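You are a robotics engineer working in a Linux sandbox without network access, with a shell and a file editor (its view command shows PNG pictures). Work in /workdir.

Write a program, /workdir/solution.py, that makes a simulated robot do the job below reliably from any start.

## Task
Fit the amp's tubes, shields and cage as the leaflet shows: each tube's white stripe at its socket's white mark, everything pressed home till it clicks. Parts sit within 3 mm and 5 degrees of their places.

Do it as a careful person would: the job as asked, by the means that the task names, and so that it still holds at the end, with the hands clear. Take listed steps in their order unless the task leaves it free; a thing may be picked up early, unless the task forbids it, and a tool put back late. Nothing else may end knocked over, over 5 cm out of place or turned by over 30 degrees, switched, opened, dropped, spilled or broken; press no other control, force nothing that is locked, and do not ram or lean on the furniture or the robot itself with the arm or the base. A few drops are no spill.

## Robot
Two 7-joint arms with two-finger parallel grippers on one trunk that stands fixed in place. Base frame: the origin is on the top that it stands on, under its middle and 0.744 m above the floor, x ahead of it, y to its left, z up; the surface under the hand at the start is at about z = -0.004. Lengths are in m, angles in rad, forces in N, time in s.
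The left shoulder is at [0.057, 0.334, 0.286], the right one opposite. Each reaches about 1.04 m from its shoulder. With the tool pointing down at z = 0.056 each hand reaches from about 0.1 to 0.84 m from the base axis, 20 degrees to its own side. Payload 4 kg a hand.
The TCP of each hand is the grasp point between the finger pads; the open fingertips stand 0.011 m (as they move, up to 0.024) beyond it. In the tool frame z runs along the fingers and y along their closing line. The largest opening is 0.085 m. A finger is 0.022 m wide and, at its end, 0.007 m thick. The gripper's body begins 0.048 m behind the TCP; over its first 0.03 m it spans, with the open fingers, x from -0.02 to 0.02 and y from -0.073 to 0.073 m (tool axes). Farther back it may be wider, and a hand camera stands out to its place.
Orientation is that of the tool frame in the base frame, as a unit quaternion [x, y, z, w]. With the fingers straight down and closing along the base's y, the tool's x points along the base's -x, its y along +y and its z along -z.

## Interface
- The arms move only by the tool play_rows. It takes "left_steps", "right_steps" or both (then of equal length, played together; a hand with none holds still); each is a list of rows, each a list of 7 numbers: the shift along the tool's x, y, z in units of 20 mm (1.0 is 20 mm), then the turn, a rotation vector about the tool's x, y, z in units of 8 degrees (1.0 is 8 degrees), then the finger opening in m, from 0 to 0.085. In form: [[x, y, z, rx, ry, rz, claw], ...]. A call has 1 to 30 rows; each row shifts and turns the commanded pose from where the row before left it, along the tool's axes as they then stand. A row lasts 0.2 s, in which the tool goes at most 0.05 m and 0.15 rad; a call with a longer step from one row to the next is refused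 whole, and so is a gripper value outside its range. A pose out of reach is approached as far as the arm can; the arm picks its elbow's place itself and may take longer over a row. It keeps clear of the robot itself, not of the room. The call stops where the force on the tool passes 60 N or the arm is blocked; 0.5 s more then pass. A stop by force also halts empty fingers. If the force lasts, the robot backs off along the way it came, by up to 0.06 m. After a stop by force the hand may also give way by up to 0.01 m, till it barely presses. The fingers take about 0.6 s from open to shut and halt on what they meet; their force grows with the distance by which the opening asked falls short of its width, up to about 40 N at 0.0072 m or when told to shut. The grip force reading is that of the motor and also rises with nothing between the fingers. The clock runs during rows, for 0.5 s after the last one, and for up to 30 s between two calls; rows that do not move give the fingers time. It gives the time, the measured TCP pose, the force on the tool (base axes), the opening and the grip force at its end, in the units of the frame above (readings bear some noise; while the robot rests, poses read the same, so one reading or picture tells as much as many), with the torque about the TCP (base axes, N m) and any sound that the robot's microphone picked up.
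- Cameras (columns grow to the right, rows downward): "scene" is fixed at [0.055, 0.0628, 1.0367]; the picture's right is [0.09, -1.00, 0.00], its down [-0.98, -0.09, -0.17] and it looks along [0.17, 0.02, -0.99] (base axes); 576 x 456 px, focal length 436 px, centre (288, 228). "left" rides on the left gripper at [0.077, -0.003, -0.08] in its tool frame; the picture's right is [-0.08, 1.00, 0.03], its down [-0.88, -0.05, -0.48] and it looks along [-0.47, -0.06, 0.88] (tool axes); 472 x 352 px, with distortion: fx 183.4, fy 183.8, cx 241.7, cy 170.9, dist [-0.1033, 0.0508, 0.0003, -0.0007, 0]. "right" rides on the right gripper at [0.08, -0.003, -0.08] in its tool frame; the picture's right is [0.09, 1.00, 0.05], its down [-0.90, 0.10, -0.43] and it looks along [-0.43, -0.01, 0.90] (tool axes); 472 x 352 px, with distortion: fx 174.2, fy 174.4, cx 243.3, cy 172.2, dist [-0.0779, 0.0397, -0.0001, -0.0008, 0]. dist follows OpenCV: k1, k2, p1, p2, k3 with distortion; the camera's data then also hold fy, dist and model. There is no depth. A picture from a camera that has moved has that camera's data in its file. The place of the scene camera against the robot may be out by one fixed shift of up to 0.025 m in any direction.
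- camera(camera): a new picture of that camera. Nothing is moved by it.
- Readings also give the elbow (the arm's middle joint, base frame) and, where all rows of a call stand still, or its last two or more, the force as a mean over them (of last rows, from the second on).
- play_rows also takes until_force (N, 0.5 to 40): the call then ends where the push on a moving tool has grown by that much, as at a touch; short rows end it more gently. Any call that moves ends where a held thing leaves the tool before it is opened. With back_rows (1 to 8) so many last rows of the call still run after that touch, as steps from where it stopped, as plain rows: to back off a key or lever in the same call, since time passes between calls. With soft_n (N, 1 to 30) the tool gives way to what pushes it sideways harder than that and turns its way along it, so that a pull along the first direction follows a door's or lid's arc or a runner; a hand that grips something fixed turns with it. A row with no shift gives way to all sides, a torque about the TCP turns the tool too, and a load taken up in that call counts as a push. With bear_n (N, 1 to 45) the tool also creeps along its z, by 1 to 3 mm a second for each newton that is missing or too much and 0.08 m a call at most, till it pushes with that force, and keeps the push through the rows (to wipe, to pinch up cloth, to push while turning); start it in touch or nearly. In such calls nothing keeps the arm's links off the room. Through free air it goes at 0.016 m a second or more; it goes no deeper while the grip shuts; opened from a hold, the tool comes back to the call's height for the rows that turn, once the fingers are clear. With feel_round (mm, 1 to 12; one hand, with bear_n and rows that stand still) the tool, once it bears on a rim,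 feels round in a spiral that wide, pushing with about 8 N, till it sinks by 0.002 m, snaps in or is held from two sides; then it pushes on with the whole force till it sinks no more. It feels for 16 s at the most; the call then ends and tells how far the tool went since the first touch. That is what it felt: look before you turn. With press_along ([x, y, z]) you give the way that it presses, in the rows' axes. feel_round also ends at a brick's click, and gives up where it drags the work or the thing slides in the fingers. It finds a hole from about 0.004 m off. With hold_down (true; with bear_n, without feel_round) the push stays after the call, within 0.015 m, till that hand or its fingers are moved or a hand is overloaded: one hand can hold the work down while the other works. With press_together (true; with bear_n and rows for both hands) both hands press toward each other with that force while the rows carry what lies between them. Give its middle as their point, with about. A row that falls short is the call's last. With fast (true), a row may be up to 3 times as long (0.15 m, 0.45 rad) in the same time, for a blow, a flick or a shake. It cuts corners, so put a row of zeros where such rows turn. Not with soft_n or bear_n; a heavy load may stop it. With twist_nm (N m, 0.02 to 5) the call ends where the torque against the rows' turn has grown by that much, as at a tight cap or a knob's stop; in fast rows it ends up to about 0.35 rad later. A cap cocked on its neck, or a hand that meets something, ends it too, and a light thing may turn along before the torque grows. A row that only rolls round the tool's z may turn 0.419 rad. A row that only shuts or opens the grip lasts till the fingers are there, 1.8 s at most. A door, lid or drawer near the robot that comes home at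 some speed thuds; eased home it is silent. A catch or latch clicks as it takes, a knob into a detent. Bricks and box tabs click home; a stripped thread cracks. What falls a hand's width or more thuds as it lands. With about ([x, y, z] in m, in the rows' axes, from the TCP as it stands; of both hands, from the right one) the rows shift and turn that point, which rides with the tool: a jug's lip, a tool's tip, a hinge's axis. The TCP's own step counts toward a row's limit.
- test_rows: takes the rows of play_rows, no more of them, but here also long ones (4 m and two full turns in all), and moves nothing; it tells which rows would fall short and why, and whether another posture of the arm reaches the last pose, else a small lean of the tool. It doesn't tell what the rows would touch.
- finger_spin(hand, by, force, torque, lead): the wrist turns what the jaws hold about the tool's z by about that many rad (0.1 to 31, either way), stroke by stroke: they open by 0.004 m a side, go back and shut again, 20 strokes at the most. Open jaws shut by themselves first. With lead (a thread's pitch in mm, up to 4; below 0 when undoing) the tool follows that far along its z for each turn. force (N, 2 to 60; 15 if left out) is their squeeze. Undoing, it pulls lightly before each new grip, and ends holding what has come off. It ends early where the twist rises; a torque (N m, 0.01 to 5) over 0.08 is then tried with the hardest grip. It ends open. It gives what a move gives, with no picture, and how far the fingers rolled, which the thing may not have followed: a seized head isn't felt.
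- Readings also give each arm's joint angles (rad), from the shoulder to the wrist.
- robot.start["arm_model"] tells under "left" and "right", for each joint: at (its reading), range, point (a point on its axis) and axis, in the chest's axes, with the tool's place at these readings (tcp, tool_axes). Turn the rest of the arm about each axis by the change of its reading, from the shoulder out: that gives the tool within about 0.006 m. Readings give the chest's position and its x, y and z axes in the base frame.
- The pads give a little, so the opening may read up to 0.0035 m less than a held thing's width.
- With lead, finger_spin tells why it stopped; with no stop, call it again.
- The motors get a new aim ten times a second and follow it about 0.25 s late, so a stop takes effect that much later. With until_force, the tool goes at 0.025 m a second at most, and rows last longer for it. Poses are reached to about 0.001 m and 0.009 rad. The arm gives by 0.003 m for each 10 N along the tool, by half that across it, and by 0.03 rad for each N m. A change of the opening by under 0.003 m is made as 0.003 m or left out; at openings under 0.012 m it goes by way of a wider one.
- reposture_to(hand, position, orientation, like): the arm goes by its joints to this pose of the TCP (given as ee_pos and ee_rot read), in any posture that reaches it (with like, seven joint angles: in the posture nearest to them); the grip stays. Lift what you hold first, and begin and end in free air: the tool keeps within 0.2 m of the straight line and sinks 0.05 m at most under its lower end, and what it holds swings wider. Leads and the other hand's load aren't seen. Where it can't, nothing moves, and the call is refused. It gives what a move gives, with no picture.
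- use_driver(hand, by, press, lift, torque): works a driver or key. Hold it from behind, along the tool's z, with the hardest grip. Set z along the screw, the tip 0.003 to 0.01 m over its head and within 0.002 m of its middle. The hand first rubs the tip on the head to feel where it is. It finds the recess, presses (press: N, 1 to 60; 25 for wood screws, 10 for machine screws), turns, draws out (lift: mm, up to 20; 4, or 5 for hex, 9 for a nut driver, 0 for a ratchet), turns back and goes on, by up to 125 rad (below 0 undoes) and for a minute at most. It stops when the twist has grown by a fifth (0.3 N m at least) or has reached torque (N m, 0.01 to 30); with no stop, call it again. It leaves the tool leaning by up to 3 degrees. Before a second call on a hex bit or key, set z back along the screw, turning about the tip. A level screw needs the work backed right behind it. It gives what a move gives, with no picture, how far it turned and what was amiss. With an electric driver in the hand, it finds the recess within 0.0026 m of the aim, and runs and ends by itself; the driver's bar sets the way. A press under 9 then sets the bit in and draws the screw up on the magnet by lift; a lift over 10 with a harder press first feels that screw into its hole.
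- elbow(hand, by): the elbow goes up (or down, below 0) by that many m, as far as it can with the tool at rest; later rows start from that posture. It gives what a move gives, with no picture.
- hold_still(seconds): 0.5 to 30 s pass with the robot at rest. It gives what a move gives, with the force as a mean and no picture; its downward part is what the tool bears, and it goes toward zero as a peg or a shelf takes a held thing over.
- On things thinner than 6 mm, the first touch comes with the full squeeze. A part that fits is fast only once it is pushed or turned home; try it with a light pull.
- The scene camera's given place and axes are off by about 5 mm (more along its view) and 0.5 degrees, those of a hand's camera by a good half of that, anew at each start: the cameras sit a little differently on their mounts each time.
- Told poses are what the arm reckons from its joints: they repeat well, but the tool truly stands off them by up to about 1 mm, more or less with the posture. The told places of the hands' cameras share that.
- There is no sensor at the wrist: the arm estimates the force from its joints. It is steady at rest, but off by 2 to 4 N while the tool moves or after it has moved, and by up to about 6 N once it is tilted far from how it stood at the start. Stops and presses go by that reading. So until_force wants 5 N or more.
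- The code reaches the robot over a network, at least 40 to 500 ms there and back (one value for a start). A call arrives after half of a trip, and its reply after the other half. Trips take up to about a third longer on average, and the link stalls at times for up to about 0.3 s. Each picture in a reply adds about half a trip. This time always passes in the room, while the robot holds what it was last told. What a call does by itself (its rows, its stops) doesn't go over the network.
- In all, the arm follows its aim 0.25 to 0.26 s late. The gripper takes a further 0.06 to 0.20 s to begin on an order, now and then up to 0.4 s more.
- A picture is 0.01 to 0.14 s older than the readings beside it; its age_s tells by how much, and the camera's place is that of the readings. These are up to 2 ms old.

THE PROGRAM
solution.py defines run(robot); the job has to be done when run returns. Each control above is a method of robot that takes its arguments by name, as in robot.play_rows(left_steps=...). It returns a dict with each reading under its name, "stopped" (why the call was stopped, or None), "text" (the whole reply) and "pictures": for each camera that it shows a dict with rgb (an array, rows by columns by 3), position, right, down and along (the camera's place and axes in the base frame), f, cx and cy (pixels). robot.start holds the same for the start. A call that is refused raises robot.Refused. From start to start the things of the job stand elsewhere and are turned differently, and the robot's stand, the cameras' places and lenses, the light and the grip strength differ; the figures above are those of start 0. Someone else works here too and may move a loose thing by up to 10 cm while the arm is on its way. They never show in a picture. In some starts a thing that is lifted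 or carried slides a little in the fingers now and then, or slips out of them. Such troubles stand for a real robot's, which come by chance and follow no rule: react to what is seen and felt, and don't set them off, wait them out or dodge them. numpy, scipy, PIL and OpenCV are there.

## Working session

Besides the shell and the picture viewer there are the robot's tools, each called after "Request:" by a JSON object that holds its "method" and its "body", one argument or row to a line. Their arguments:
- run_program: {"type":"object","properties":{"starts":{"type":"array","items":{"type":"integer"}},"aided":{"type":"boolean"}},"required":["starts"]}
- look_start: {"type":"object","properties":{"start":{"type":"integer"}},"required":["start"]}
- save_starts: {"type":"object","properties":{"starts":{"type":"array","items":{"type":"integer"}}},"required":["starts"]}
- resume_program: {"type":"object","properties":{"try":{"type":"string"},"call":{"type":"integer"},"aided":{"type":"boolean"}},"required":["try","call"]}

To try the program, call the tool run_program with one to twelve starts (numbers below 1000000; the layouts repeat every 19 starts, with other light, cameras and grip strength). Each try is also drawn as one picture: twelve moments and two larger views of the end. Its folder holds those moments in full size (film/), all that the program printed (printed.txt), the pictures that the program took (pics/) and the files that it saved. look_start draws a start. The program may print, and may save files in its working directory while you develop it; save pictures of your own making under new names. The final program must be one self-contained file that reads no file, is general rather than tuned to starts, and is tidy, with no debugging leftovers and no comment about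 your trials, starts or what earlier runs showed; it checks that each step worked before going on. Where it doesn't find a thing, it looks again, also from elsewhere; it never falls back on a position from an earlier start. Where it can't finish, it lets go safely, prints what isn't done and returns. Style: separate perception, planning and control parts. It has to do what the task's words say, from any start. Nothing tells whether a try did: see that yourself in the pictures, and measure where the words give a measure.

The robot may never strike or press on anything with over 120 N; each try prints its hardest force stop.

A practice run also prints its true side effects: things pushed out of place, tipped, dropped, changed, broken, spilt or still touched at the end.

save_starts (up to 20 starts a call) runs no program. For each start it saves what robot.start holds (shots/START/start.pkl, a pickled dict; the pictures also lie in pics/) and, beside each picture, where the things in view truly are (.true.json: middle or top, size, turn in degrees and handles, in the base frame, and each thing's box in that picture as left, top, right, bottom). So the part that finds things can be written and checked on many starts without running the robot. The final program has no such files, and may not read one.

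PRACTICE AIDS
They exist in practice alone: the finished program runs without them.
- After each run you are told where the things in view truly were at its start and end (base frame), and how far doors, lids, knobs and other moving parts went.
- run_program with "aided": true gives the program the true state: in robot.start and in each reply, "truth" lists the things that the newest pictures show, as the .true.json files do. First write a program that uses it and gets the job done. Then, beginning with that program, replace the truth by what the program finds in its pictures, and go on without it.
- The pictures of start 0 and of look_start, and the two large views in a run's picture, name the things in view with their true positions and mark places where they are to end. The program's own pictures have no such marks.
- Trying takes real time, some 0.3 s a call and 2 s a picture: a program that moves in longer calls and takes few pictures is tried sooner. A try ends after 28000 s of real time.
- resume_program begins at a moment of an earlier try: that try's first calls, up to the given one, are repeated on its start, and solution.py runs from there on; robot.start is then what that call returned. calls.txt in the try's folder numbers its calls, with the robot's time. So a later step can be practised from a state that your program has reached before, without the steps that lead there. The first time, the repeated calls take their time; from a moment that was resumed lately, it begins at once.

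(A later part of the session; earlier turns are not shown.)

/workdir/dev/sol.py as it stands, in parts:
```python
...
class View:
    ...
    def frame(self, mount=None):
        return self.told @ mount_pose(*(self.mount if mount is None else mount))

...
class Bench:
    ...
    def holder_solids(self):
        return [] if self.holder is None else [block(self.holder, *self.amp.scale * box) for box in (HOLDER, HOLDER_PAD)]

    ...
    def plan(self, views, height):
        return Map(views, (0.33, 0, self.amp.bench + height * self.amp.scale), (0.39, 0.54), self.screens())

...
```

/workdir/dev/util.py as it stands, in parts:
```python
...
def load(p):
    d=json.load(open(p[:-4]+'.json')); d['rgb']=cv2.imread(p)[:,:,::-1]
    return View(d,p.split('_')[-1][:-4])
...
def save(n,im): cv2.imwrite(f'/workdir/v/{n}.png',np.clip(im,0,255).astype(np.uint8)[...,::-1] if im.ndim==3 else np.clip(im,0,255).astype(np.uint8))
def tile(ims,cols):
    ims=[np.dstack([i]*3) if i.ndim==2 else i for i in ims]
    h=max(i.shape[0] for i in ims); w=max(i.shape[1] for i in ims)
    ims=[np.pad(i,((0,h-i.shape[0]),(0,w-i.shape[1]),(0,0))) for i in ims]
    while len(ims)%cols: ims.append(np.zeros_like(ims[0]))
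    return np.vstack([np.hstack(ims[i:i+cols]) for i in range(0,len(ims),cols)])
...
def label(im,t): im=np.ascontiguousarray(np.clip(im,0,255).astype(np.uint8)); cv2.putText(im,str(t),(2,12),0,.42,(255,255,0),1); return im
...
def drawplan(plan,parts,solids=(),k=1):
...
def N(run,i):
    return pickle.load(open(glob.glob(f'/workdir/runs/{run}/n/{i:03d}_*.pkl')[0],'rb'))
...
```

```bash
cd /workdir && cat src/t_hands.py; sed -n 222,235p runs/023_start68/calls.txt; ls runs/023_start68/film
```

```text
# ======================================================================================
# Control: handling the parts
# ======================================================================================

EASY_GRASP = 2.5
SLIDE = 0.001
SPOTS = np.vstack([np.zeros(3), 0.0012 * heading(angles_to(360, 60)), np.zeros(3), 0.0023 * heading(angles_to(360, 36))])


class Handler:
    """Picks, passes and seats one part at a time.

    `held` is given in the tool frame of `hand`; `sight` is that hand's view of it when it was last measured.
    """

    def __init__(self, body, scout):
        self.body, self.scout = body, scout
        self.hand = self.held = self.sight = None
        self.holder_shift = np.zeros(3)

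    def hold(self, hand, part):
        self.hand, self.held = hand, part
        self.body.loads = {name: part_balls(part) if name == hand else NO_BALLS for name in HANDS}

    def let_go(self, play):
        """Opens the holding hand a little and draws it back along its fingers."""
        body, hand = self.body, self.hand
        body.grip(hand, body.width(hand) + play)
        self.hold(None, None)
        body.back_off(hand)

    def reach_in(self, hand, grasp):
        """Moves the open jaws from the approach round a thing and shuts them; backs out if that fails."""
        body = self.body
        stopped = (body.glide(hand, grasp.approach)
                   or body.glide(hand, grasp.tool @ pose(EZ * -0.05))
                   or body.glide(hand, grasp.tool, 0.004, until_force=9))
        short = -(inverse(grasp.tool) @ body.tool(hand))[2, 3]
        note("reach", hand=hand, stopped=stopped, short=short, force=body.force(hand))  # DEV
        if not stopped or short < 0.005:
            width = body.grip(hand, 0)
            note("shut", hand=hand, width=width, expected=grasp.width, force=body.force(hand))  # DEV
            if max(grasp.width - 0.0045, EMPTY) < width < grasp.width + 0.004:
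                return
        body.grip(hand, grasp.opening)
        body.glide(hand, grasp.approach, 0.012)
        raise Setback(f"the {hand} hand did not get its grip")

    # ---- from the bench

    def grasp_for(self, part):
        return plan_grasp(grasps_of(part), self.body.stances(hands_for(part.middle)), self.scout.solids(part, 0))

    def go_to(self, grasp):
        self.scout.park(other(grasp.hand))
        self.body.grip(grasp.hand, grasp.opening)
        self.scout.travel(grasp.hand, grasp.approach, grasp.posture)

    def pick(self, kind):
        """Lifts the handiest loose part of a kind, after making room round it if need be."""
        body, scout = self.body, self.scout
        choices = {part: self.grasp_for(part) for part in scout.bench.loose if part.kind is kind}
        if not choices:
            raise Setback(f"no {kind.name} is in sight")
        part = min(choices, key=lambda p: (choices[p].cost if choices[p] else 9) - 3 * p.score)
        for shoves in range(5):
            scout.examine(part)
            grasp = self.grasp_for(part)
            note("grasp", grasp=grasp, cost=grasp and grasp.cost, bench=scout.bench, part=part)  # DEV
            if grasp is not None and grasp.cost < EASY_GRASP + 0.4 * shoves:
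                break
            shove = plan_shove(part, scout.bench, body.stances(hands_for(part.middle)), self.holder_shift)
            if shove is None:
                break
            self.shove(shove)
            grasp = None
        if grasp is None:
            raise Setback(f"there is no room to grasp the {kind.name}")
        self.go_to(grasp)
        scout.confirm(part, grasp.hand)
        self.reach_in(grasp.hand, grasp)
        scout.bench.loose.remove(part)
        self.hold(grasp.hand, part.moved(inverse(body.aims[grasp.hand])))
        if stopped := body.glide(grasp.hand, pose(EZ * 0.07) @ grasp.tool, 0.012):
            raise Setback(f"lifting the {kind.name} was stopped: {stopped}")

    def shove(self, shove):
        """Slides the holder in the jaws, or a part under the fingertips."""
        body, bench, grasp, hand = self.body, self.scout.bench, shove.grasp, shove.grasp.hand
        self.go_to(grasp)
        if shove.part is None:
            self.reach_in(hand, grasp)
        else:
            self.scout.confirm(shove.part, hand)
            body.glide(hand, pose(EZ * 0.012) @ grasp.tool, 0.012)
            touched = body.glide(hand, pose(EZ * -0.012) @ grasp.tool, 0.002, until_force=6)
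            note("touch", stopped=touched, height=body.tool(hand)[2, 3] - grasp.tool[2, 3], force=body.force(hand))  # DEV
            if not touched:
                body.back_off(hand)
                raise Setback(f"the fingertips missed the {shove.part.kind.name}")
            body.shift(hand, EZ * -0.003)
        start, aim = body.tool(hand), body.aims[hand]
        stations = [aim] + [motion @ aim for motion in shove.motions]
        stopped = (  # DEV
        body.play(hand, [step for a, b in zip(stations, stations[1:]) for step in interpolate(a, b, 0.004, 0.05)],
                  until_force=22)
        )  # DEV
        motion = on_level(body.tool(hand) @ inverse(start), start[:3, 3])
        note("shove", what=shove.part and shove.part.kind.name, plan=shove.shift, stopped=stopped, force=body.force(hand), went=body.tool(hand)[:3, 3] - start[:3, 3], views=[body.picture(hand)])  # DEV
        if shove.part is None:
            body.grip(hand, grasp.opening)
            self.holder_shift += carry(motion, bench.holder[:3, 3]) - bench.holder[:3, 3] + rotvec(motion[:3, :3])
            bench.move_holder(motion)
        else:
            body.shift(hand, EZ * 0.018, 0.004)
            shove.part.frame = motion @ shove.part.frame
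        body.back_off(hand)

    # ---- between the hands

    def hand_over(self):
        """Passes the held part to the other hand, which takes it by its top."""
        body, scout, giver, taker = self.body, self.scout, self.hand, other(self.hand)
        name = self.held.kind.name
        scout.park(taker)
        body.grip(taker, OPEN)
        offer = body.choose(plan_handovers(self.held, body.stance(giver), body.stance(taker), scout.solids(),
                                           scout.bench.amp.bench))
        if offer is None:
            raise Setback("the hands find no place to meet")
        scout.travel(giver, *offer)
        part = self.held.moved(body.tool(giver))
        round_axis = axes_from(part.axis, body.tool(giver)[:3, 2]) * (0.24 if part.kind is CAGE else 0.17)
        views = []
        for sign in (1, -1):
            bearings = np.radians(grid((35, 50, 65), (60 * sign, 90 * sign, 30 * sign)))
            views += scout.look(taker, part.middle, [round_axis @ bearing(around, up) for up, around in bearings])
        self.refit_held(views + [body.picture(giver)])
        part = self.held.moved(body.tool(giver))
        grasp = plan_receipt(part, body.stance(giver), body.stance(taker), scout.solids())
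        if grasp is None:
            raise Setback(f"the {taker} hand can't get at the top of the {name}")
        scout.travel(taker, grasp.approach, grasp.posture)
        self.refit_held(views + [body.picture(hand) for hand in HANDS])
        offered = self.held.moved(body.tool(giver))
        body.grip(taker, grasp.opening)
        self.reach_in(taker, grasp.moved(offered.frame @ inverse(part.frame)))
        self.let_go(0.018)
        self.hold(taker, offered.moved(inverse(body.aims[taker])))
        scout.park(giver)

    def refit_held(self, views):
        found = fit_held(self.held, [view.seen_from(self.hand) for view in views])
        note("offer", hand=self.hand, part=self.held, found=found, views=views, score=found.score, shift=found.middle - self.held.middle)  # DEV
        if found.score < 0.12:
            raise Setback(f"the {found.kind.name} is not seen in the hand")
        self.hold(self.hand, found)

    def inspect(self):
        """Turns the held part before the other hand's camera to measure how it is held."""
        body, scout, hand, watcher = self.body, self.scout, self.hand, other(self.hand)
        kind = self.held.kind
        scout.park(watcher)
        body.grip(watcher, OPEN)
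        showing = body.choose(plan_showings(self.held, body.stance(hand), body.stance(watcher), scout.solids(),
                                            scout.bench.amp.bench))
        if showing is None:
            raise Setback(f"there is no room to look at the {kind.name}")
        (tool, posture), viewpoint = showing
        scout.travel(hand, tool, posture)
        scout.travel(watcher, *viewpoint)
        self.sight, views = body.picture(hand).seen_from(hand), []
        for angle in angles_to(360, 40 if kind.is_tube else 60):
            body.roll(hand, tool, posture, -np.copysign(angle, posture[6]))
            views.append(body.picture(watcher).seen_from(hand))
        raw = [copy(v) for v in views]  # DEV
        found = fit_held(self.held, views)
        stripe = stripe_angle(found, views) if kind.is_tube else np.pi
        note("inspect", hand=hand, part=self.held, found=found, views=raw + [self.sight], score=found.score, foot=found.frame[:3, 3], axis=found.axis, stripe=stripe, ev=DEBUG.get("stripe"), at=tool[:3, 3], drift=np.abs(body.posture(hand) - posture)[:6].max())  # DEV
        if found.score < FOUND or stripe is None:
            raise Setback(f"the {kind.name} is not seen well in the hand")
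        found = fit_part(found, [slide(EZ * 0.004)], views + [self.sight] * 2, (), (1.0, 0.5, 0.25))
        self.hold(hand, replace(found, frame=found.frame @ spin(stripe - np.pi)))
        self.check_hold()
        scout.park(watcher)

    def slid(self, view):
        slid = slid_by(self.held, self.sight, view.seen_from(self.hand))  # DEV
        note("hold", part=self.held, hand=self.hand, views=[view], slid=slid, match=DEBUG["slid"].max())  # DEV
        return slid_by(self.held, self.sight, view.seen_from(self.hand))

    def check_hold(self):
        """Makes sure that the part is still held as it was measured. Gives the view that shows it."""
        view = self.body.picture(self.hand)
        slid = self.slid(view)
        if abs(slid) > SLIDE or self.body.width(self.hand) < self.held.radius:
            self.hold(self.hand, self.held.moved(pose(EZ * slid)))
            raise Setback(f"the {self.held.kind.name} has slid in the fingers")
        return view

    def is_barely_held(self):
        top = carry(self.held.frame, EZ * self.held.length)
        return is_top_hold(self.held) and fingertip(self.body.width(self.hand)) - top[2] < 0.7 * TOP_GRIP

    # ---- onto the amp

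    def hover(self, seat):
        """Brings the held part over its seat. Gives the tool pose that seats it."""
        body, scout, hand, kind = self.body, self.scout, self.hand, seat.kind
        turns = angles_to(360, {SHIELD: 30, CAGE: 180}.get(kind, 360))
        rise = 0.03 + max((part.length for part in scout.bench.covered_by(seat)), default=0.06)
        placing = plan_placing(self.held, [seat.frame @ spin(angle) for angle in turns], rise,
                               body.mover(hand, scout.solids()))
        if placing is None:
            raise Setback(f"the {hand} arm can't reach the seat of the {kind.name}")
        tool, posture = placing
        scout.travel(hand, pose(EZ * rise) @ tool, posture)
        view = self.check_hold()
        offset = socket_offset(view, scout.bench.amp, len(scout.bench.seated))
        note("hover", hand=hand, part=self.held, views=[view], seat=seat, bench=scout.bench, offset=offset, expect=self.held.moved(body.tool(hand)).middle)  # DEV
        return pose(offset) @ tool

    def insert(self, seat):
        """Lowers the held part onto its seat, presses it home and lets go."""
        body, scout, hand, held = self.body, self.scout, self.hand, self.held
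        tool = self.hover(seat)
        above = body.aims[hand]
        body.has_clicked = False
        try:
            tool = self.lower(tool)
            force = self.press(hand, tool[2, 3] - 0.0025, DEBUG.get("hardest", 44))
            if not body.has_clicked:
                height = body.tool(hand)[2, 3] - tool[2, 3] - self.slid(body.picture(hand))
                if force < 10 or height > held.kind.lead_in + 0.002:
                    scout.is_amp_in_doubt = True
                    raise Setback(f"the {held.kind.name} has missed its seat")
        except Setback:
            body.glide(hand, above, 0.01)
            raise
        regrasp = Grasp(body.aims[hand], body.width(hand) + 0.009, body.width(hand))
        self.let_go(0.009)
        if not body.has_clicked:
            self.press_top(hand, seat)
        if not body.has_clicked:
            body.grip(hand, regrasp.opening)
            self.reach_in(hand, regrasp)
            self.hold(hand, held)
            body.glide(hand, above, 0.01)
            raise Setback(f"the {held.kind.name} did not click home")
        scout.bench.seated.append(seat)
        body.grip(hand, OPEN)

    def lower(self, tool):
        """Feels the way down to a tool pose, trying spots round it. Gives the pose at which the part went in."""
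        body, hand, kind = self.body, self.hand, self.held.kind
        if not body.glide(hand, pose(EZ * 0.018) @ tool, 0.005, until_force=7):
            self.check_hold()
        limit = kind.lead_in
        for spot in SPOTS:
            aim = pose(spot) @ tool
            body.glide(hand, pose(EZ * (body.aims[hand][2, 3] - tool[2, 3])) @ aim)
            body.glide(hand, pose(EZ * -0.002) @ aim, 0.003, until_force=7)
            height = body.tool(hand)[2, 3] - tool[2, 3]
            note("lower", spot=spot, height=height, force=body.force(hand), click=body.has_clicked, off=body.tool(hand)[:3, 3] - aim[:3, 3])  # DEV
            if body.has_clicked or height < limit:
                return aim
            limit = np.clip(height - 0.0025, limit, kind.lead_in + 0.002)
            body.glide(hand, pose(EZ * (height + 0.004)) @ aim)
        self.check_hold()
        self.scout.is_amp_in_doubt = True
        raise Setback(f"the {kind.name} does not go onto its seat")

    def press(self, hand, lowest, hardest):
        """Pushes down harder step by step, giving way sideways, until something clicks.

        Then eases off, and gives the hardest push.
        """
        body, pushes = self.body, []
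        while len(pushes) < 16:
            force = body.force(hand)
            pushes.append(force[2])
            if body.has_clicked or force[2] > hardest or body.tool(hand)[2, 3] < lowest:
                break
            body.shift(hand, 0.00012 * force * [1, 1, 0] - 0.002 * EZ)
        note("pressed", pushes=np.round(pushes), click=body.has_clicked, force=force, over=body.tool(hand)[2, 3] - lowest)  # DEV
        body.shift(hand, EZ * max(body.tool(hand)[2, 3] - body.aims[hand][2, 3], 0))
        return max(pushes)

    def press_top(self, hand, seat):
        """Presses a part that stands loose on its seat with the fingertips, which can't slip on it."""
        body = self.body
        opening = 2 * seat.kind.top_radius * seat.scale - 0.021
        top = seat.point(EZ * seat.kind.length) + EZ * fingertip(opening)
        tool = pose(top, axes_from(-EZ, body.tool(hand)[:3, 0]))
        body.grip(hand, opening)
        body.glide(hand, pose(EZ * 0.02) @ tool)
        if body.glide(hand, pose(EZ * -0.008) @ tool, 0.003, until_force=7):
            self.press(hand, top[2] - 0.006, 48)
        body.back_off(hand)

    def put_down(self):
        """Sets the held part down where there is room."""
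        body, scout, hand = self.body, self.scout, self.hand
        scout.park(other(hand))
        place = body.choose(plan_put_downs(self.held, scout.bench, body.stance(hand), body.stance(other(hand))))
        if place is None:
            raise Setback(f"there is no room to put the {self.held.kind.name} down")
        tool, posture = place
        note("putdown", hand=hand, at=self.held.moved(tool).middle)  # DEV
        scout.travel(hand, pose(EZ * 0.07) @ tool, posture)
        body.glide(hand, pose(EZ * -0.008) @ tool, 0.003, until_force=6)
        scout.bench.loose.append(self.held.moved(tool))
        self.let_go(0.014)
        body.grip(hand, OPEN)

    def recover(self):
        """After a setback: finds out if the part is still held, and opens the hands that are empty."""
        body = self.body
        if self.hand is not None and body.grip(self.hand, 0) < EMPTY:
            print(f"The {self.held.kind.name} has slipped out of the {self.hand} hand.")
            self.hold(None, None)
        if self.hand is None:
            self.scout.is_surveyed = False
        for hand in HANDS:
            if hand != self.hand:
                with suppress(Setback):
                    self.scout.park(hand)
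                    body.grip(hand, OPEN)
222 597.4 s play_rows
223 597.9 s camera
224 598.7 s camera
225 603.3 s reposture_to
226 605.0 s reposture_to
227 610.6 s reposture_to
228 616.4 s play_rows
229 618.0 s play_rows
230 620.2 s play_rows
231 622.0 s play_rows
232 623.3 s play_rows
233 626.2 s reposture_to
234 629.0 s reposture_to
235 630.4 s play_rows
00_0s.png
01_52s.png
02_120s.png
03_293s.png
04_519s.png
05_802s.png
06_1099s.png
07_1387s.png
08_1712s.png
09_2337s.png
10_2876s.png
11_3402s.png
```

```bash
cd /workdir && grep -E "^(41|42|43|45|46|49|50|51|55) " runs/023_start68/log.txt | cut -c1-900; cat dev/harness.py
```

```text
41 c224 t597 cpu49 r558 hold preamp tube hand=right slid=0 match=0.37116554 TRUTH [([0.216, 0.024, 0.118], 174.0, 24), ([0.484, 0.276, 0.009], 161.0, 92)]
42 c225 t603 cpu49 r562 putdown  hand=right at=[0.3121 0.2386 0.0424]
43 c231 t622 cpu49 r577 setback  text=the preamp tube has to be gripped anew
45 c298 t773 cpu81 r696 survey  found=((cage 0.49 [ 0.4428 -0.2923  0.0224]) (rectifier 0.49 [0.3174 0.189  0.0115]) (preamp tube 0.46 [0.4847 0.2761 0.0097]) (preamp tube 0.3 [0.2835 0.4126 0.0097]) (power tube 0.39 [0.3764 0.324  0.011 ]) (shield 0.47 [ 0.2136 -0.2628  0.0141]) (shield 0.3 [ 0.2162 -0.1353  0.0349]))
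46 c311 t833 cpu82 r728 examine preamp tube score=0.443 shift=[-0.0011 -0.0002  0.0005] ends=None TRUTH [([0.284, 0.412, 0.009], -102.0, 92), ([0.484, 0.276, 0.009], 161.0, 92)]
49 c317 t855 cpu84 r741 shut  hand=left width=0.0499 expected=0.05086 force=[-0.7 -0.1  1.6]
50 c319 t858 cpu84 r745 shove  what=None plan=[-0.0075  0.0164 -0.3491] stopped=None force=[-0.6 -0.5 -0.9] went=[-0.0101 -0.0054  0.0001]
51 c332 t893 cpu86 r766 examine preamp tube score=0.4533 shift=[0.0005 0.0002 0.0005] ends=None TRUTH [([0.284, 0.412, 0.009], -102.0, 92), ([0.484, 0.276, 0.009], 161.0, 92)]
55 c340 t915 cpu87 r778 shut  hand=left width=0.0304 expected=0.02948 force=[-1.8 -0.7  0.7]
import os; os.environ["OMP_NUM_THREADS"]=os.environ["OPENBLAS_NUM_THREADS"]="1"
import sys, pickle, time, copy, importlib.util, shutil, glob
shutil.copy('/workdir/dev/sol.py','sol_copy.py')
spec=importlib.util.spec_from_file_location('sol','sol_copy.py'); sol=importlib.util.module_from_spec(spec); sys.modules['sol']=sol; spec.loader.exec_module(sol)
import numpy as np, cv2
cv2.setNumThreads(1)
np.set_printoptions(precision=4,suppress=True,linewidth=250)
sol.View.__getstate__=lambda s:{k:v for k,v in s.__dict__.items() if k not in('tone','robot_range')}
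sol.Kind.__reduce__=lambda k:{'preamp tube':'PREAMP','power tube':'POWER','rectifier':'RECTIFIER','shield':'SHIELD','cage':'CAGE'}[k.name]
RESUME=None
#EXTRA
class Spy:
    def __init__(s,r): s.r=r; s.n=0; s.start=r.start; s.Refused=r.Refused; s.t=0; s.truth=None
    def __getattr__(s,name):
        f=getattr(s.r,name)
        def call(**k):
            out=f(**k); s.n+=1; s.t=out.get('t',s.t)
            if out.get('truth'): s.truth=out['truth']
            if out.get('heard') or (out.get('stopped') and 'until_force' not in k): sol.note('event',call=name,heard=out.get('heard'),stopped=out.get('stopped'),L=out.get('left_ee_pos'),R=out.get('right_ee_pos'))
            return out
        return call
def run(robot):
    spy=Spy(robot); log=open('log.txt','w'); count=[0]; t0=time.time(); os.makedirs('n',exist_ok=True)
    def short(v):
        if isinstance(v,float): return f'{v:.4g}'
        if isinstance(v,(list,tuple)): return '('+' '.join(map(short,v))+')'
        return str(v)
    def note(tag,**k):
        count[0]+=1
        big=('views','bench','part','found','screens','amp','leaflet','grasp','wanted','seat_part','mounts')
        s=' '.join(f'{a}={short(b)}' for a,b in k.items() if not isinstance(b,(sol.Part,sol.Bench)) and (a not in big or a=='found'))
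        if spy.truth and 'views' in k and 'part' in k:
            key=k['part'].kind.name.split()[0]; k['truth']=spy.truth
            s+=' TRUTH '+str([(t['centre'],t['yaw'],t['tilt']) for t in spy.truth if key in t['name'] or (tag=='verify' and 'chassis' in t['name'])])
        log.write(f"{count[0]} c{spy.n} t{spy.t:.0f} cpu{time.process_time():.0f} r{time.time()-t0:.0f} {tag} {k['part'].kind.name if 'part' in k else ''} {s}\n"); log.flush()
        if 'views' in k or 'bench' in k: pickle.dump(k,open(f'n/{count[0]:03d}_{tag}.pkl','wb'))
    def checkpoint(job):
        job.body.robot=None; job.body.readings.pop('pictures',None); pickle.dump(job,open(f'n/ck_{spy.n}.pkl','wb')); job.body.robot=spy; note('checkpoint')
    sol.note,sol.checkpoint=note,checkpoint
    if RESUME:
        job=pickle.load(open(RESUME,'rb')); job.body.robot=spy; spy.n=int(RESUME.split('_')[-1][:-4]); sol.Scout.find_amp=lambda s:None
        for a in job.body.arms.values(): a.low[5]=0.2
    else: job=sol.Job(spy)
    job.work()
```

```bash
cd /workdir && cat > /tmp/t.py <<'E'
exec(open('/workdir/dev/util.py').read())
d=N('023_start68',45); d0=N('023_start68',4)
ims=[]
for x in (d0,d):
    b=x['bench']; ims.append(drawplan(b.plan(x['views'],0.016),b.loose,b.clutter+b.holder_solids(),2)[100:600,:620])
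vs=d['views']
save('a',np.vstack([tile(ims,2)[:,:1240],tile([cv2.resize(label(v.rgb,i),(413,308)) for i,v in enumerate(vs[:3])]+[np.zeros((308,1,3))],4)[:,:1240]]))
E
python3 /tmp/t.py; sed -n 170,252p src/p_grasp.py
```

```text
    side = np.sign(taker.arm.shoulder[1])
    mover, offers = Mover(giver, taker, solids), []
    for x, y, z, azimuth, elevation, roll in grid((0.21, 0.27, 0.33), (-0.16, -0.08, 0), (0.15, 0.21, 0.28),
                                                  (90, 65), (10, 40, 70), (0, 40, -40, 90, -90)):
        axis = bearing(side * np.radians(azimuth), np.radians(elevation))
        axes = axes_from(axis, -EZ) @ turn(EZ * np.radians(roll)) @ axes_from(held.axis, EZ).T
        tool = pose([x, side * y, bench_height + z] - axes @ held.middle, axes)
        offers.append((8 * x + 10 * z + abs(roll) / 60 + abs(elevation - 25) / 60, tool))
    gaps = mover.hand_gaps(np.array([tool for _, tool in offers]))
    for _, tool in sorted((offer for offer, gap in zip(offers, gaps) if gap > 0.03), key=lambda offer: offer[0]):
        part = held.moved(tool)
        reach = next(top_grasps(part, [0.0]))
        if not (giver.arm.has_room_for(tool @ pose(EZ * -0.06)) and taker.arm.has_room_for(reach.approach)):
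            continue
        body = np.array([(0, 0, -back, 0.075) for back in (0.08, 0.16, 0.24)])
        if gap_to_solids(place_balls(reach.tool, body), solids)[0] < 0.01:
            continue
        posture, _ = reachable(mover, [tool, tool @ pose(EZ * -0.06)], 2)
        if (posture is not None and plan_receipt(part, replace(giver, posture=posture), taker, solids)
                and mover.route(posture)):
            yield tool, posture


def plan_showings(held, holder, watcher, solids, bench_height):
    """Poses in which the holder can turn its part a full turn before the watcher's camera.

    Yields a tool pose with its posture for each of the two; the holder's last joint is wound back.
    """
    side, mover = np.sign(watcher.arm.shoulder[1]), Mover(holder, watcher, solids)
    distance = {CAGE: 0.21, SHIELD: 0.15}.get(held.kind, 0.125)
    for z, y, x, elevation, azimuth in grid((0.09, 0.14, 0.2), (0.04, -0.03, -0.1), (0.21, 0.27), (45, 65), (70, 110, 40)):
        foot = np.array([x, side * y, bench_height + z])
        axes = axes_from(bearing(side * np.radians(azimuth), -np.radians(elevation)), EZ)
        tool = pose(foot, axes) @ pose(EZ * -held.frame[2, 3])
        turning = np.array([tool @ spin(angle) for angle in angles_to(360, 30)])
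        if mover.hand_gaps(turning).min() < 0.025 or not len(postures := mover.options(tool, 0.03)[0]):
            continue
        posture = np.append(postures[0][:6], np.copysign(2.79, holder.posture[6]))
        tool = tool @ spin(holder.arm.signs[6] * (posture[6] - postures[0][6]))
        wide = mover.hand[mover.hand[:, 3] > 0.0095]
        sweep = np.vstack([replace(holder, posture=posture).balls(), place_balls(turning, wide).reshape(-1, 4)])
        offsets = [(distance + more) * axes @ bearing(np.radians(around), np.radians(ahead))
                   for more, ahead, around in grid((0, 0.025), (0, 15), (0, 35, -35))]
        target = foot - 0.025 * axes[:, 2]
        for view in Mover(watcher, holder, solids, sweep).viewpoints(target, offsets, range(0, 360, 30))[:1]:
            if mover.route(posture) and Mover(watcher, replace(holder, posture=posture), solids).route(view[1]):
                yield (tool, posture), view


def plan_placing(held, frames, rise, mover):
    """The tool pose that puts a held part at one of the frames, and the posture for a rise above it."""
    found = []
    for frame in frames:
        tool = frame @ inverse(held.frame)
        above = pose(EZ * rise) @ tool
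        if mover.hand_gaps(above[None])[0] > 0.003:
            posture, effort = reachable(mover, [above, pose(EZ * -0.012) @ tool])
            if posture is not None:
                found.append((effort, tool, posture))
    return min(found, key=lambda option: option[0])[1:] if found else None


def plan_put_downs(held, bench, stance, partner):
    """Tool poses that rest a held part on a free spot, and the postures above them.

    A part held by its top is stood up, a tube in the holder; any other is laid down.
    """
    amp, upright = bench.amp, is_top_hold(held)
    in_holder = upright and held.kind.is_tube and bench.holder is not None
    spots = grid(np.arange(0.2, 0.5, 0.03), np.arange(-0.39, 0.4, 0.03), [amp.bench])
    spots = carry(bench.holder, amp.scale * HOLDER_HOLES) if in_holder else spots
    level = axes_from(held.axis, -EZ)
    mover = Mover(stance, partner, replace(bench, holder=None if in_holder else bench.holder).solids() + room(bench, -0.04))
    corners = carry(held.frame, grid(*held.corners.T)) if held.kind is CAGE or upright else None
    for spot in sorted(spots, key=lambda spot: np.linalg.norm(spot - stance.arm.shoulder * [0, 0.7, 0] - 0.3 * EX)):
        for angle in angles_to(360, 45):
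            axes = (turn(EZ * angle) if upright else axes_from(heading(angle), EZ)) @ level.T
            height = held.radius if corners is None else -((corners - held.middle) @ axes[2]).min()
            tool = pose(spot + EZ * height - axes @ held.middle, axes)
            if mover.hand_gaps(tool[None])[0] > 0.008:
                posture, _ = reachable(mover, [pose(EZ * 0.07) @ tool, tool])
                if posture is not None:
                    yield tool, posture
```

View /workdir/v/a.png

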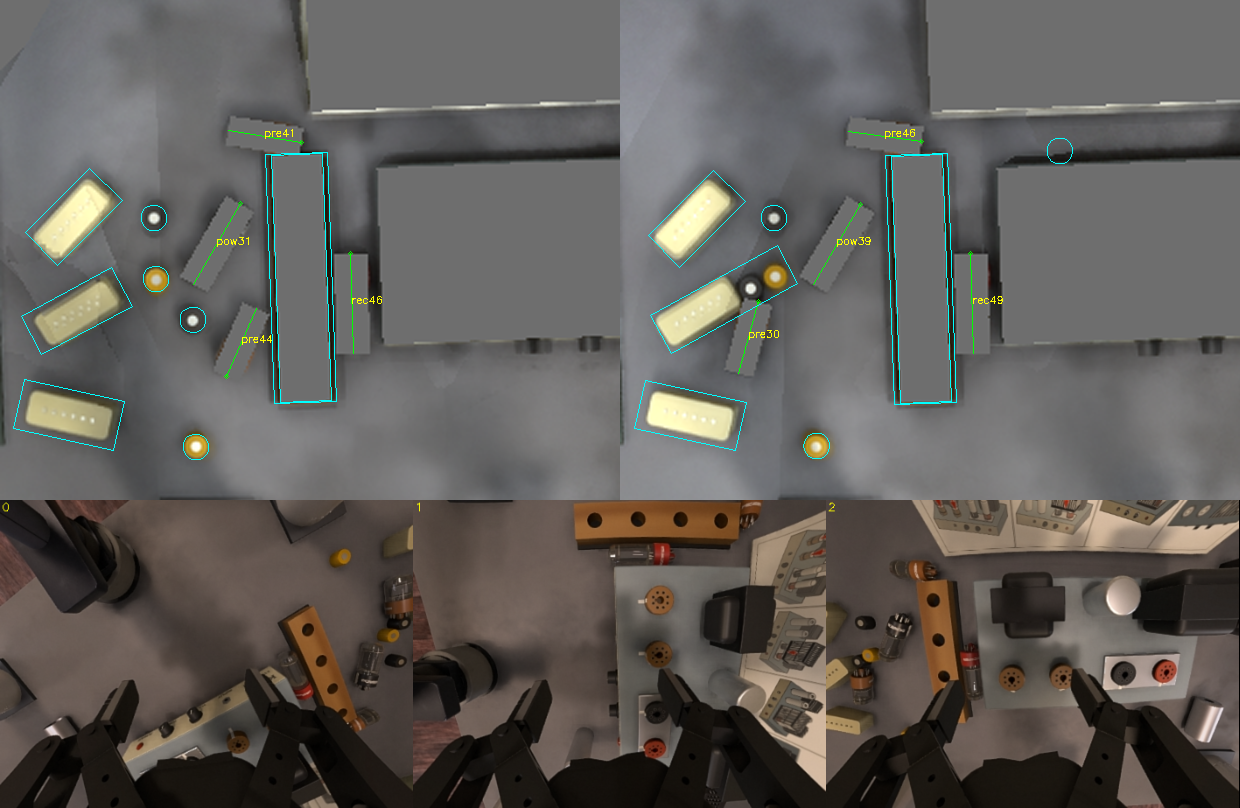

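```bash
cd /workdir && cat > solution.py <<'E'
import numpy as np
def run(robot):
    def show(tag,r):
        print(tag,r.get('stopped'),r.get('heard'),r.get('right_ee_pos'),r.get('right_ft_force'),r.get('right_width'))
        r=robot.camera(camera='right')
        print([(t['name'],t['centre'],t['tilt']) for t in r['truth'] if 'preamp' in t['name'] or 'hold' in t['name'] or 'rack' in t['name']])
    show('start',robot.start)
    show('low',robot.play_rows(right_steps=[[0,0,.15,0,0,0,0]]*17,until_force=6))
    show('low',robot.play_rows(right_steps=[[0,0,.15,0,0,0,0]]*9,until_force=6))
    show('open',robot.play_rows(right_steps=[[0,0,0,0,0,0,.0423]]*2))
    show('back',robot.play_rows(right_steps=[[0,0,-.54,0,0,0,.0423]]*6))
E
```

```text
(no output)
```

Request:
{"method": "resume_program", "body": {
  "try": "023_start68",
  "call": 227,
  "aided": true
}}

```text
start 68: the program ran to its end; ended at 625 s after 9 calls; force stops 0; side effects: gb tone0 was pushed out of place; picture: runs/024_start68/film.png
truly, at the start (base frame, m): preamp tube middle [0.278, 0.3, 0.009], turned 53.0 degrees; preamp tube middle [0.484, 0.276, 0.009], turned 161.0 degrees; power tube middle [0.377, 0.324, 0.01], turned -129.0 degrees; rectifier tube middle [0.317, 0.189, 0.011], turned -95.0 degrees; tube shield middle [0.216, -0.136, 0.034], turned -70.0 degrees; tube shield middle [0.214, -0.263, 0.014], turned -4.0 degrees; tube cage middle [0.443, -0.293, 0.022], turned 79.0 degrees; amp chassis middle [0.363, 0.005, 0.061], turned -88.0 degrees; leaflet middle [0.614, 0.014, 0.132], turned -88.0 degrees; tube holder middle [0.342, 0.24, 0.006], turned -88.0 degrees; black tone knob middle [0.3, 0.348, 0.002], turned -128.0 degrees; black tone knob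 middle [0.403, 0.387, 0.002], turned -88.0 degrees; gold volume knob middle [0.341, 0.385, 0.002], turned -88.0 degrees; soapbar pickup middle [0.402, 0.465, 0.008], turned 48.0 degrees; soapbar pickup middle [0.308, 0.459, 0.008], turned 32.0 degrees; gold volume knob middle [0.174, 0.345, 0.002], turned -90.0 degrees
truly, at the end (base frame, m): preamp tube middle [0.237, 0.397, 0.009], turned 8.0 degrees; preamp tube middle [0.484, 0.276, 0.009], turned 161.0 degrees; power tube middle [0.377, 0.324, 0.01], turned -129.0 degrees; rectifier tube middle [0.317, 0.189, 0.011], turned -95.0 degrees; tube shield middle [0.216, -0.136, 0.034], turned -70.0 degrees; tube shield middle [0.214, -0.263, 0.014], turned -4.0 degrees; tube cage middle [0.443, -0.293, 0.022], turned 79.0 degrees; tube holder middle [0.342, 0.24, 0.006], turned -88.0 degrees; black tone knob middle [0.332, 0.362, 0.002], turned -91.0 degrees; gold volume knob middle [0.341, 0.387, 0.002], turned -89.0 degrees; black tone knob middle [0.403, 0.387, 0.002], turned -88.0 degrees; gold volume knob middle [0.174, 0.345, 0.002], turned -90.0 degrees; soapbar pickup middle [0.308, 0.459, 0.008], turned 32.0 degrees; amp chassis middle [0.363, 0.005, 0.061], turned -88.0 degrees; soapbar pickup middle [0.402, 0.465, 0.008], turned 48.0 degrees; soapbar pickup middle [0.207, 0.467, 0.008], turned -13.0 degrees
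start None None [0.3135, 0.239, 0.1539] [0.1, -1.1, 0.7] 0.0283
[('preamp tube', [0.313, 0.239, 0.114], 1), ('preamp tube', [0.484, 0.276, 0.009], 92), ('tube holder', [0.342, 0.24, 0.006], 0)]
low None None [0.3137, 0.238, 0.1027] [1.7, -2.4, 0.4] 0.0283
[('preamp tube', [0.313, 0.238, 0.062], 1), ('preamp tube', [0.484, 0.276, 0.009], 92), ('tube holder', [0.342, 0.24, 0.006], 0)]
low stopped in row 7 (right hand): the force on the tool changed by as much as was asked; the commanded pose now lies on the row's line, as far along as the tool got None [0.3138, 0.2373, 0.0921] [2.5, -1.9, 0.9] 0.0283
[('preamp tube', [0.314, 0.237, 0.051], 1), ('preamp tube', [0.484, 0.276, 0.009], 92), ('tube holder', [0.342, 0.24, 0.006], 0)]
open None None [0.3136, 0.2378, 0.0921] [2.5, -2.5, 0.4] 0.0421
[('preamp tube', [0.237, 0.397, 0.009], 92), ('preamp tube', [0.484, 0.276, 0.009], 92), ('tube holder', [0.342, 0.24, 0.006], 0)]
back None None [0.3134, 0.2391, 0.1572] [2.8, -0.4, 1.4] 0.0421
[('preamp tube', [0.237, 0.397, 0.009], 92), ('preamp tube', [0.484, 0.276, 0.009], 92), ('tube holder', [0.342, 0.24, 0.006], 0)]
```

```bash
cd /workdir && cat dev/t_rate.py; python3 dev/t_rate.py '023*'; python3 dev/t_rate.py '021*'; cat src/g_held.py; for r in runs/023_*; do echo $r $(grep " verify " $r/log.txt | grep -o "stripe=[-0-9.e]*" | head -4 | tr '\n' ' '); done; grep -h " roll " runs/023*/log.txt | grep -o "lev=[0-9.]*" | sort | head -3;  grep -h " roll " runs/023*/log.txt | grep -o "drift=[0-9.]* " | sort | tail -3
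```

```text
import re,sys,glob
for f in sorted(glob.glob(f'/workdir/runs/{sys.argv[1]}/log.txt')):
    L=[l.split() for l in open(f)]; out=[]; stage=0
    for l in L:
        if l[5]=='inspect': stage=0; out.append('|')
        if l[5]=='hold':
            s=float(re.search(r'slid=(\S+)',' '.join(l))[1]); out.append('IHLPPPP'[stage]+(f'{s*1000:.1f}' if abs(s)>.001 else '')); stage+=1
    if any(len(o)>1 for o in out): print(f.split('/')[3],' '.join(out))
023_start55 | I2.0 | I1.2 | I H L | I H L | I H L | I3.2 | I H L | I H L P-4.4 | I H L | I H L
023_start56 | I H3.2 | I H L | I5.2 | I1.2 | I7.2 | I | I2.4 | I | I H L | I H L | I H L | I H L | I H L | I6.4 | I2.8 | I H L
023_start58 | I H L | I4.8 | I4.8 | I4.0 | I1.6 | I | I H2.0 | I H L | I H L | I H L | I H L | I H L | I H L
023_start62 | I1.6 | I1.2 | I4.0 | | I2.8 | I | I H L | I H L | I H L | I H L | I H L | I H L | I2.0 | I H L
023_start64 | I4.0 | I H L | I H L P | I6.0 | I | I H L | I H L | I H L | I H L | I H L | I H5.2 | I2.4 | I | I H L
023_start66 | I H L3.6 | I H L | I1.2 | I H L | I H1.2 | I H L | I H1.6 | I H L2.4 | I H2.8 | I | I H L | I H L | I H L | I H L P | I H L2.4 | I | I4.0 | I8.8 | I | I H4.0 | I H L
023_start67 | I3.2 | I3.2 | I | I H L | I H L | I H L | I2.8 | I H L | I H-4.0 | I-4.0 | I H L1.2 | I H L | I H L | I-8.4 | I1.6 | I6.0 | I H L2.4 | I | I H2.8 | I H L
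023_start68 | I H4.0 | I | I2.8 | I2.4 | I4.0 | I | I H L | I H L | I5.6 | I H L | I H L | I H L | I H L | I H6.0 | I4.8 | I5.6 | I4.8 | I | I3.6 | I H L
023_start69 | I H3.2 | I H L | I H L | I H L | I4.8 | I H L | I H L | I H L | I2.8 | I H L
021_start39 | I6.8 | I H L | I H2.4 | I2.0 | I H L | I1.6 | I4.0 | I H L | I-1.2 | I H8.0 | I H9.6 | I | I H4.8 | I1.2 | I H L | I H L | I H L | I3.6 | I H L
021_start41 | I H L | I H4.8 | I H L | I H2.8 | I H L | I H2.4 | I H L | I H-3.2 | I H L | I H L | I H L
021_start44 | I H L | I H L | I H L | I H4.0 | I | I1.2 | I H4.4 | I H7.2 | I | I H L | I H L | I H L P-7.2 | I H3.6 | I1.6 | I H L P-6.4
021_start51 | I H L | I H L | I H L | I H L | I-4.0 | I-2.4 | I H L | I-4.8 | I H-2.4 | I H L | I8.0 | I H L
021_start52 | I H L | I H1.6 | I H1.2 | I H2.4 | I H L | I H L | I H L | I H L | I H L | I H L
# ======================================================================================
# Perception: parts in a hand, and the tubes' stripes
# ======================================================================================

def fit_held(part, views, way=0.008):
    """A held part fitted to views, all in the tool frame. It may have slid and turned between the pads."""
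    pads = EZ * 0.012
    freedoms = [slide(EX * way), slide(EZ * way), pivot(pads, EY * 20 * way), slide(EY * 0.0015), pivot(pads, EX * 0.04)]
    if part.kind is CAGE or abs(part.axis[2]) < 0.9:
        freedoms.append(pivot(pads, EZ * 0.04))
    return fit_part(part, freedoms, views, (), (1.0, 0.4, 0.15))


def slid_by(part, before, after):
    """How far a part held by its top has slid out between two views of that hand's own camera.

    The light on it changes as the hand turns, so only the directions of its edges are compared.
    """
    def edge_directions(view, reach):
        sheet = sheet_at(pose(carry(part.frame, EZ * (part.length - 0.022)), axes_from(EX, EZ)),
                         (reach, 0.8 * part.radius), step)
        along, across = np.gradient(np.log(blur(sample(view.tone, before.project(sheet)).mean(-1), 1.2) + 0.1))
        rise = along + 1j * across
        doubled = rise ** 2 / (np.abs(rise) ** 2 + 0.02 ** 2)
        return np.float32(np.dstack([doubled.real, doubled.imag]))

    step, most = 0.0004, 0.012
    match = cv2.matchTemplate(edge_directions(after, 0.036 + most), edge_directions(before, 0.036), cv2.TM_CCORR_NORMED)
    DEBUG["slid"] = match.ravel()  # DEV
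    return step * match.argmax() - most


def stripe_angle(part, views, solids=()):
    """The angle about the tube's axis from its x to the white stripe; None if it isn't seen.

    A highlight on the base looks like the stripe but moves with the viewpoint, so each spot counts
    with the lesser of what its two best views show.
    """
    angles = angles_to(360, 1)
    places = grid(angles, (0.0145, 0.016, 0.026, 0.0275, 0.029, 0.0305))
    points = part.point((part.kind.radius + 0.0006) * heading(places[:, 0]) + places[:, 1:] * EZ).reshape(360, -1, 3)
    facing, ridges = [], []
    for view in views:
        white = np.median(sample(view.tone, view.project(points)).min(-1), axis=1)
        white = np.log(ndimage.uniform_filter1d(white, 7, mode="wrap") + 0.1)
        ridges.append(ndimage.uniform_filter1d(white, 9, mode="wrap") - np.maximum(np.roll(white, 17), np.roll(white, -17)))
        toward = unit(carry(inverse(part.frame), view.eye) * [1, 1, 0])
        facing.append(np.where(view.sees(points, solids).all(1), heading(angles) @ toward, 0))
    order = np.argsort(facing, axis=0)[-2:]
    weights, best = (np.take_along_axis(np.array(values), order, 0) for values in (facing, ridges))
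    evidence = np.where(weights.min(0) > 0.35, best.min(0), 0)
    peak = int(evidence.argmax())
    DEBUG["stripe"] = evidence[peak], np.roll(evidence, -peak)[20:-20].max()  # DEV
    if evidence[peak] < 0.15:
        return None
    near = np.arange(peak - 12, peak + 13)
    masses = [np.maximum(ridges[k][near % 360] - 0.4 * ridges[k][near % 360].max(), 0) for k in order[:, peak]]
    DEBUG["stripes"] = [np.average(near, weights=mass) for mass in masses], weights[:, peak]  # DEV
    return np.radians(np.average([np.average(near, weights=mass) for mass in masses], weights=weights[:, peak] ** 4))
runs/023_start55 stripe=2.239 stripe=-2.721 stripe=-3.472 stripe=-3.344
runs/023_start56 stripe=1.106 stripe=1.467 stripe=2.236 stripe=-4.224
runs/023_start57 stripe=-0.8874 stripe=-0.6236 stripe=2.227 stripe=-0.8189
runs/023_start58 stripe=-2.228 stripe=3.344 stripe=-0.7886 stripe=-1.49
runs/023_start61 stripe=-2.891 stripe=-1.207 stripe=-0.8029 stripe=-0.7889
runs/023_start62 stripe=-2.895 stripe=-0.6613 stripe=1.381 stripe=3.427
runs/023_start63
runs/023_start64 stripe=-2.044 stripe=-3.153 stripe=2 stripe=0.9505
runs/023_start66 stripe=1.417 stripe=1.182 stripe=-1.058 stripe=0.5373
runs/023_start67 stripe=-2.524 stripe=-1.602 stripe=-1.037 stripe=0.7386
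runs/023_start68 stripe=3.701 stripe=3.381 stripe=1.902 stripe=-1.522
runs/023_start69 stripe=4.768 stripe=3.768 stripe=0.3007 stripe=0.8239
lev=0.01575
lev=0.02134
lev=0.02277
drift=0.9536 
drift=1.019 
drift=1.037 
```

```bash
cd /workdir && cat > dev/t_yaw.py <<'E'
exec(open('/workdir/dev/util.py').read())
rows=[]
for run in sorted(sum([glob.glob('/workdir/runs/'+p) for p in sys.argv[1:]],[])):
    last={}
    for p in sorted(glob.glob(run+'/n/[0-9]*_*.pkl')):
        tag=p.split('_')[-1][:-4]
        if tag in('inspect','hover','hold'): last[tag]=p
        if tag=='verify' and 'hover' in last:
            d=pickle.load(open(p,'rb')); s=d['part']
            if not s.kind.is_tube or 'truth' not in d: continue
            ay=np.degrees(np.arctan2(s.frame[1,0],s.frame[0,0]))-90
            def ty(T):
                t=min([t for t in T if s.kind.name.split()[0] in t['name']],key=lambda t:np.linalg.norm((t['centre']-s.middle)[:2])); return t['yaw']-ay
            cy=[t['yaw'] for t in d['truth'] if 'chassis' in t['name']][0]
            h=pickle.load(open(last['hover'],'rb')); l=pickle.load(open(last['hold'],'rb'))
            r=(ty(h['truth']),ty(l['truth']),ty(d['truth']),d['stripe'] or 0,cy-ay); rows.append((run.split('/')[-1],last['inspect'],p,h['hand'],s.kind.name,r)); del last['hover']
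            print(run.split('/')[-1],p.split('/')[-1][:3],h['hand'][0],s.kind.name[:3],np.round(r,1))
pickle.dump(rows,open('/workdir/dev/yaw.pkl','wb'))
a=np.array([r[-1] for r in rows]); print(a.mean(0),a.std(0),(a[:,2]-a[:,1]).std(),(a[:,3]-a[:,2]).std())
E
python3 dev/t_yaw.py '020*' '021*' '023*' | awk '{printf "%s%s", $0, (NR%2?"  |  ":"\n")}'
```

```text
020_start0 035 l pre [-0.1 -0.1 -0.1 -0.9 -0.1]  |  020_start0 059 r pre [-1.1 -1.1 -1.1 -0.8 -0.1]
020_start0 079 r pow [-1.1 -1.1 -1.1 -0.5 -0.1]  |  020_start0 095 l rec [-0.1 -0.1 -0.1 -1.4 -0.1]
020_start12 027 l pre [0.5 0.5 0.5 1.1 0.5]  |  020_start12 065 r pre [1.5 1.5 1.5 3.6 0.5]
020_start12 111 l pow [-0.5 -0.5 -0.5  0.7  0.5]  |  020_start4 030 r pre [-1.5 -1.5 -1.5 -1.3  0.5]
020_start4 072 r pre [-0.5 -0.5 -0.5 -1.2  0.5]  |  020_start4 099 r pow [1.5 1.5 1.5 0.3 0.5]
020_start5 025 r pre [-1.4 -1.4 -1.4 -1.1 -0.4]  |  020_start5 051 l pre [-0.4 -0.4 -0.4  0.1 -0.4]
020_start5 090 l pow [ 1.6  1.6  1.6  0.4 -0.4]  |  020_start5 115 r rec [ 1.6  1.6  1.6  1.2 -0.4]
020_start7 030 r pre [-2.6 -2.6 -2.6 -2.3  0.4]  |  020_start7 067 r pre [1.4 1.4 1.4 1.4 0.4]
020_start7 092 l pow [0.4 0.4 0.4 1.4 0.4]  |  020_start9 031 r pre [-2.7 -2.7 -2.7 -2.5  0.3]
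020_start9 093 l pre [1.3 1.3 1.3 0.6 0.3]  |  021_start39 034 r pre [-0.3 -0.3 -0.3  3.  -0.3]
021_start39 070 r pre [-0.3 -0.3 -0.3 -0.2 -0.3]  |  021_start39 100 r pow [-0.3 -0.3 -0.3 -0.1 -0.3]
021_start39 170 r rec [ 0.7  0.7  0.7  1.2 -0.3]  |  021_start40 019 l pre [0.1 0.1 0.1 3.2 0.1]
021_start40 045 r pre [0.1 0.1 0.1 1.4 0.1]  |  021_start40 067 l pow [1.1 1.1 1.1 1.6 0.1]
021_start40 083 l rec [1.1 1.1 1.1 0.3 0.1]  |  021_start41 025 r pre [-1.4 -1.4 -1.4 -2.5 -0.4]
021_start41 056 r pre [ 0.6  0.6  0.6  1.9 -0.4]  |  021_start41 082 r pow [ 1.6  1.6  1.6  2.7 -0.4]
021_start41 104 l rec [-0.4 -0.4 -0.4 -1.5 -0.4]  |  021_start44 027 r pre [-2.2 -2.2 -2.2 -1.7 -0.2]
021_start44 050 r pre [-1.2 -1.2 -1.2 -1.7 -0.2]  |  021_start44 072 r pow [ 0.8  0.8  0.8 -0.6 -0.2]
021_start44 141 r rec [-2.2 -2.2 -2.2 -1.3 -0.2]  |  021_start46 026 r pre [-0.6 -0.6 -0.6  3.   0.4]
021_start46 055 r pre [ 0.4  0.4  0.4 -0.4  0.4]  |  021_start46 071 l pow [ 0.4  0.4  0.4 -2.4 -0.6]
021_start46 088 l rec [ 1.9  1.9  1.9  0.  -0.1]  |  021_start47 031 l pre [2.1 2.1 2.1 2.3 0.1]
021_start47 058 r pre [0.1 0.1 0.1 1.6 0.1]  |  021_start47 085 r pow [0.1 0.1 0.1 3.  0.1]
021_start47 113 r rec [ 0.1  0.1  0.1 -2.5  0.1]  |  021_start48 027 l pre [0.1 0.1 0.1 0.7 0.1]
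021_start48 055 r pre [1.1 1.1 1.1 3.6 0.1]  |  021_start48 077 r pow [1.1 1.1 1.1 2.5 0.1]
021_start48 104 l rec [0.1 0.1 0.1 3.1 0.1]  |  021_start49 025 r pre [-0.1 -0.1 -0.1  2.6 -0.1]
021_start49 052 r pre [-0.1 -0.1 -0.1 -1.7 -0.1]  |  021_start49 074 r pow [-0.1 -0.1 -0.1 -0.1 -0.1]
021_start49 099 r rec [ 0.9  0.9  0.9  0.6 -0.1]  |  021_start51 028 r pre [1.5 1.5 1.5 5.2 0.5]
021_start51 052 l pre [3.5 3.5 3.5 1.9 0.5]  |  021_start51 080 r pow [-0.5 -0.5 -0.5 -0.3  0.5]
021_start51 112 l rec [-2.5 -2.5 -2.5 -1.7  0.5]  |  021_start52 027 r pre [ 0.9  0.9  0.9 -1.1 -0.1]
021_start52 062 l pre [ 0.9  0.9  0.9  2.3 -0.1]  |  021_start52 078 l pow [ 1.9  1.9  1.9  0.9 -0.1]
021_start52 102 r rec [-0.1 -0.1 -0.1  0.5 -0.1]  |  021_start53 026 l pre [ 1.9  1.9  1.9 -0.2 -0.1]
021_start53 054 r pre [-2.1 -2.1 -2.1  0.3 -0.1]  |  021_start53 080 r pow [-0.1 -0.1 -0.1 -0.8 -0.1]
021_start53 098 r rec [-2.1 -2.1 -2.1 -0.8 -0.1]  |  021_start54 025 r pre [-1.5 -1.5 -1.5 -0.2  0.5]
021_start54 047 r pre [-1.5 -1.5 -1.5 -0.8  0.5]  |  021_start54 067 r pow [-0.5 -0.5 -0.5 -3.1  0.5]
021_start54 083 l rec [ 0.5  0.5  0.5 -0.5  0.5]  |  023_start55 061 l pre [ 1.5  1.5  1.5  2.2 -0.5]
023_start55 095 r pre [ 0.5  0.5  0.5 -2.7 -0.5]  |  023_start55 129 r pow [-1.5 -1.5 -1.5 -3.5 -0.5]
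023_start55 176 r rec [-1.5 -1.5 -1.5 -3.3 -0.5]  |  023_start56 056 r pre [-1.7 -1.7 -0.7  1.1  0.3]
023_start56 183 l pre [0.3 0.3 0.3 1.5 0.3]  |  023_start56 209 l pow [2.3 2.3 2.3 2.2 0.3]
023_start56 240 r rec [-2.7 -2.7 -2.7 -4.2  0.3]  |  023_start57 032 l pre [ 0.   0.  -1.  -0.9  0. ]
023_start57 069 r pre [-1.  -1.  -1.  -0.6  0. ]  |  023_start57 098 r pow [1.  1.  1.  2.2 0. ]
023_start57 123 l rec [ 0.   0.   0.  -0.8  0. ]  |  023_start58 037 r pre [-0.1 -0.1 -0.1 -2.2 -0.1]
023_start58 155 l pre [ 1.9  1.9  1.9  3.3 -0.1]  |  023_start58 184 r pow [ 0.9  0.9  0.9 -0.8 -0.1]
023_start58 213 r rec [-2.1 -2.1 -2.1 -1.5 -0.1]  |  023_start61 034 r pre [-1.6 -1.6 -1.6 -2.9  0.4]
023_start61 070 r pre [-1.6 -1.6 -1.6 -1.2  0.4]  |  023_start61 104 r pow [-0.6 -0.6 -0.6 -0.8  0.4]
023_start61 129 l rec [-0.6 -0.6 -0.6 -0.8  0.4]  |  023_start62 116 l pre [-2.4 -2.4 -2.4 -2.9 -0.4]
023_start62 148 l pre [-0.4 -0.4 -0.4 -0.7 -0.4]  |  023_start62 173 l pow [ 0.6  0.6  0.6  1.4 -0.4]
023_start62 209 r rec [ 4.6  4.6  4.6  3.4 -0.4]  |  023_start64 046 r pre [-1.6 -1.6 -1.6 -2.   0.4]
023_start64 156 r pre [-2.6 -2.6 -2.6 -3.2  0.4]  |  023_start64 182 l pow [0.4 0.4 0.4 2.  0.4]
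023_start64 211 r rec [1.4 1.4 1.4 1.  0.4]  |  023_start66 055 l pre [0.3 0.3 0.3 1.4 0.3]
023_start66 104 r pre [1.3 1.3 1.3 1.2 0.3]  |  023_start66 147 r pow [ 1.3  0.3  0.3 -1.1  0.3]
023_start66 251 l rec [0.3 0.3 0.3 0.5 0.3]  |  023_start67 078 l pre [-0.8 -0.8 -0.8 -2.5  0.2]
023_start67 127 r pre [ 0.2  0.2 -0.8 -1.6  0.2]  |  023_start67 156 r pow [ 0.2  0.2  0.2 -1.   0.2]
023_start67 198 r rec [0.2 0.2 0.2 0.7 0.2]  |  023_start68 140 l pre [ 1.   1.   1.   3.7 -0. ]
023_start68 174 r pre [-0.  -0.  -0.   3.4 -0. ]  |  023_start68 217 r pow [ 2.   2.   2.   1.9 -0. ]
023_start68 251 l rec [-0.7 -0.7 -1.7 -1.5  0.3]  |  023_start69 047 l pre [1.5 1.5 0.5 4.8 0.5]
023_start69 081 r pre [1.5 1.5 1.5 3.8 0.5]  |  023_start69 107 l pow [1.5 1.5 1.5 0.3 0.5]
023_start69 152 r rec [-0.5 -0.5 -0.5  0.8  0.5]  |  [0.0507 0.0417 0.0147 0.2003 0.0687] [1.3611 1.3562 1.3555 1.9985 0.3234] 0.21051029631617882 1.524033214113272
```

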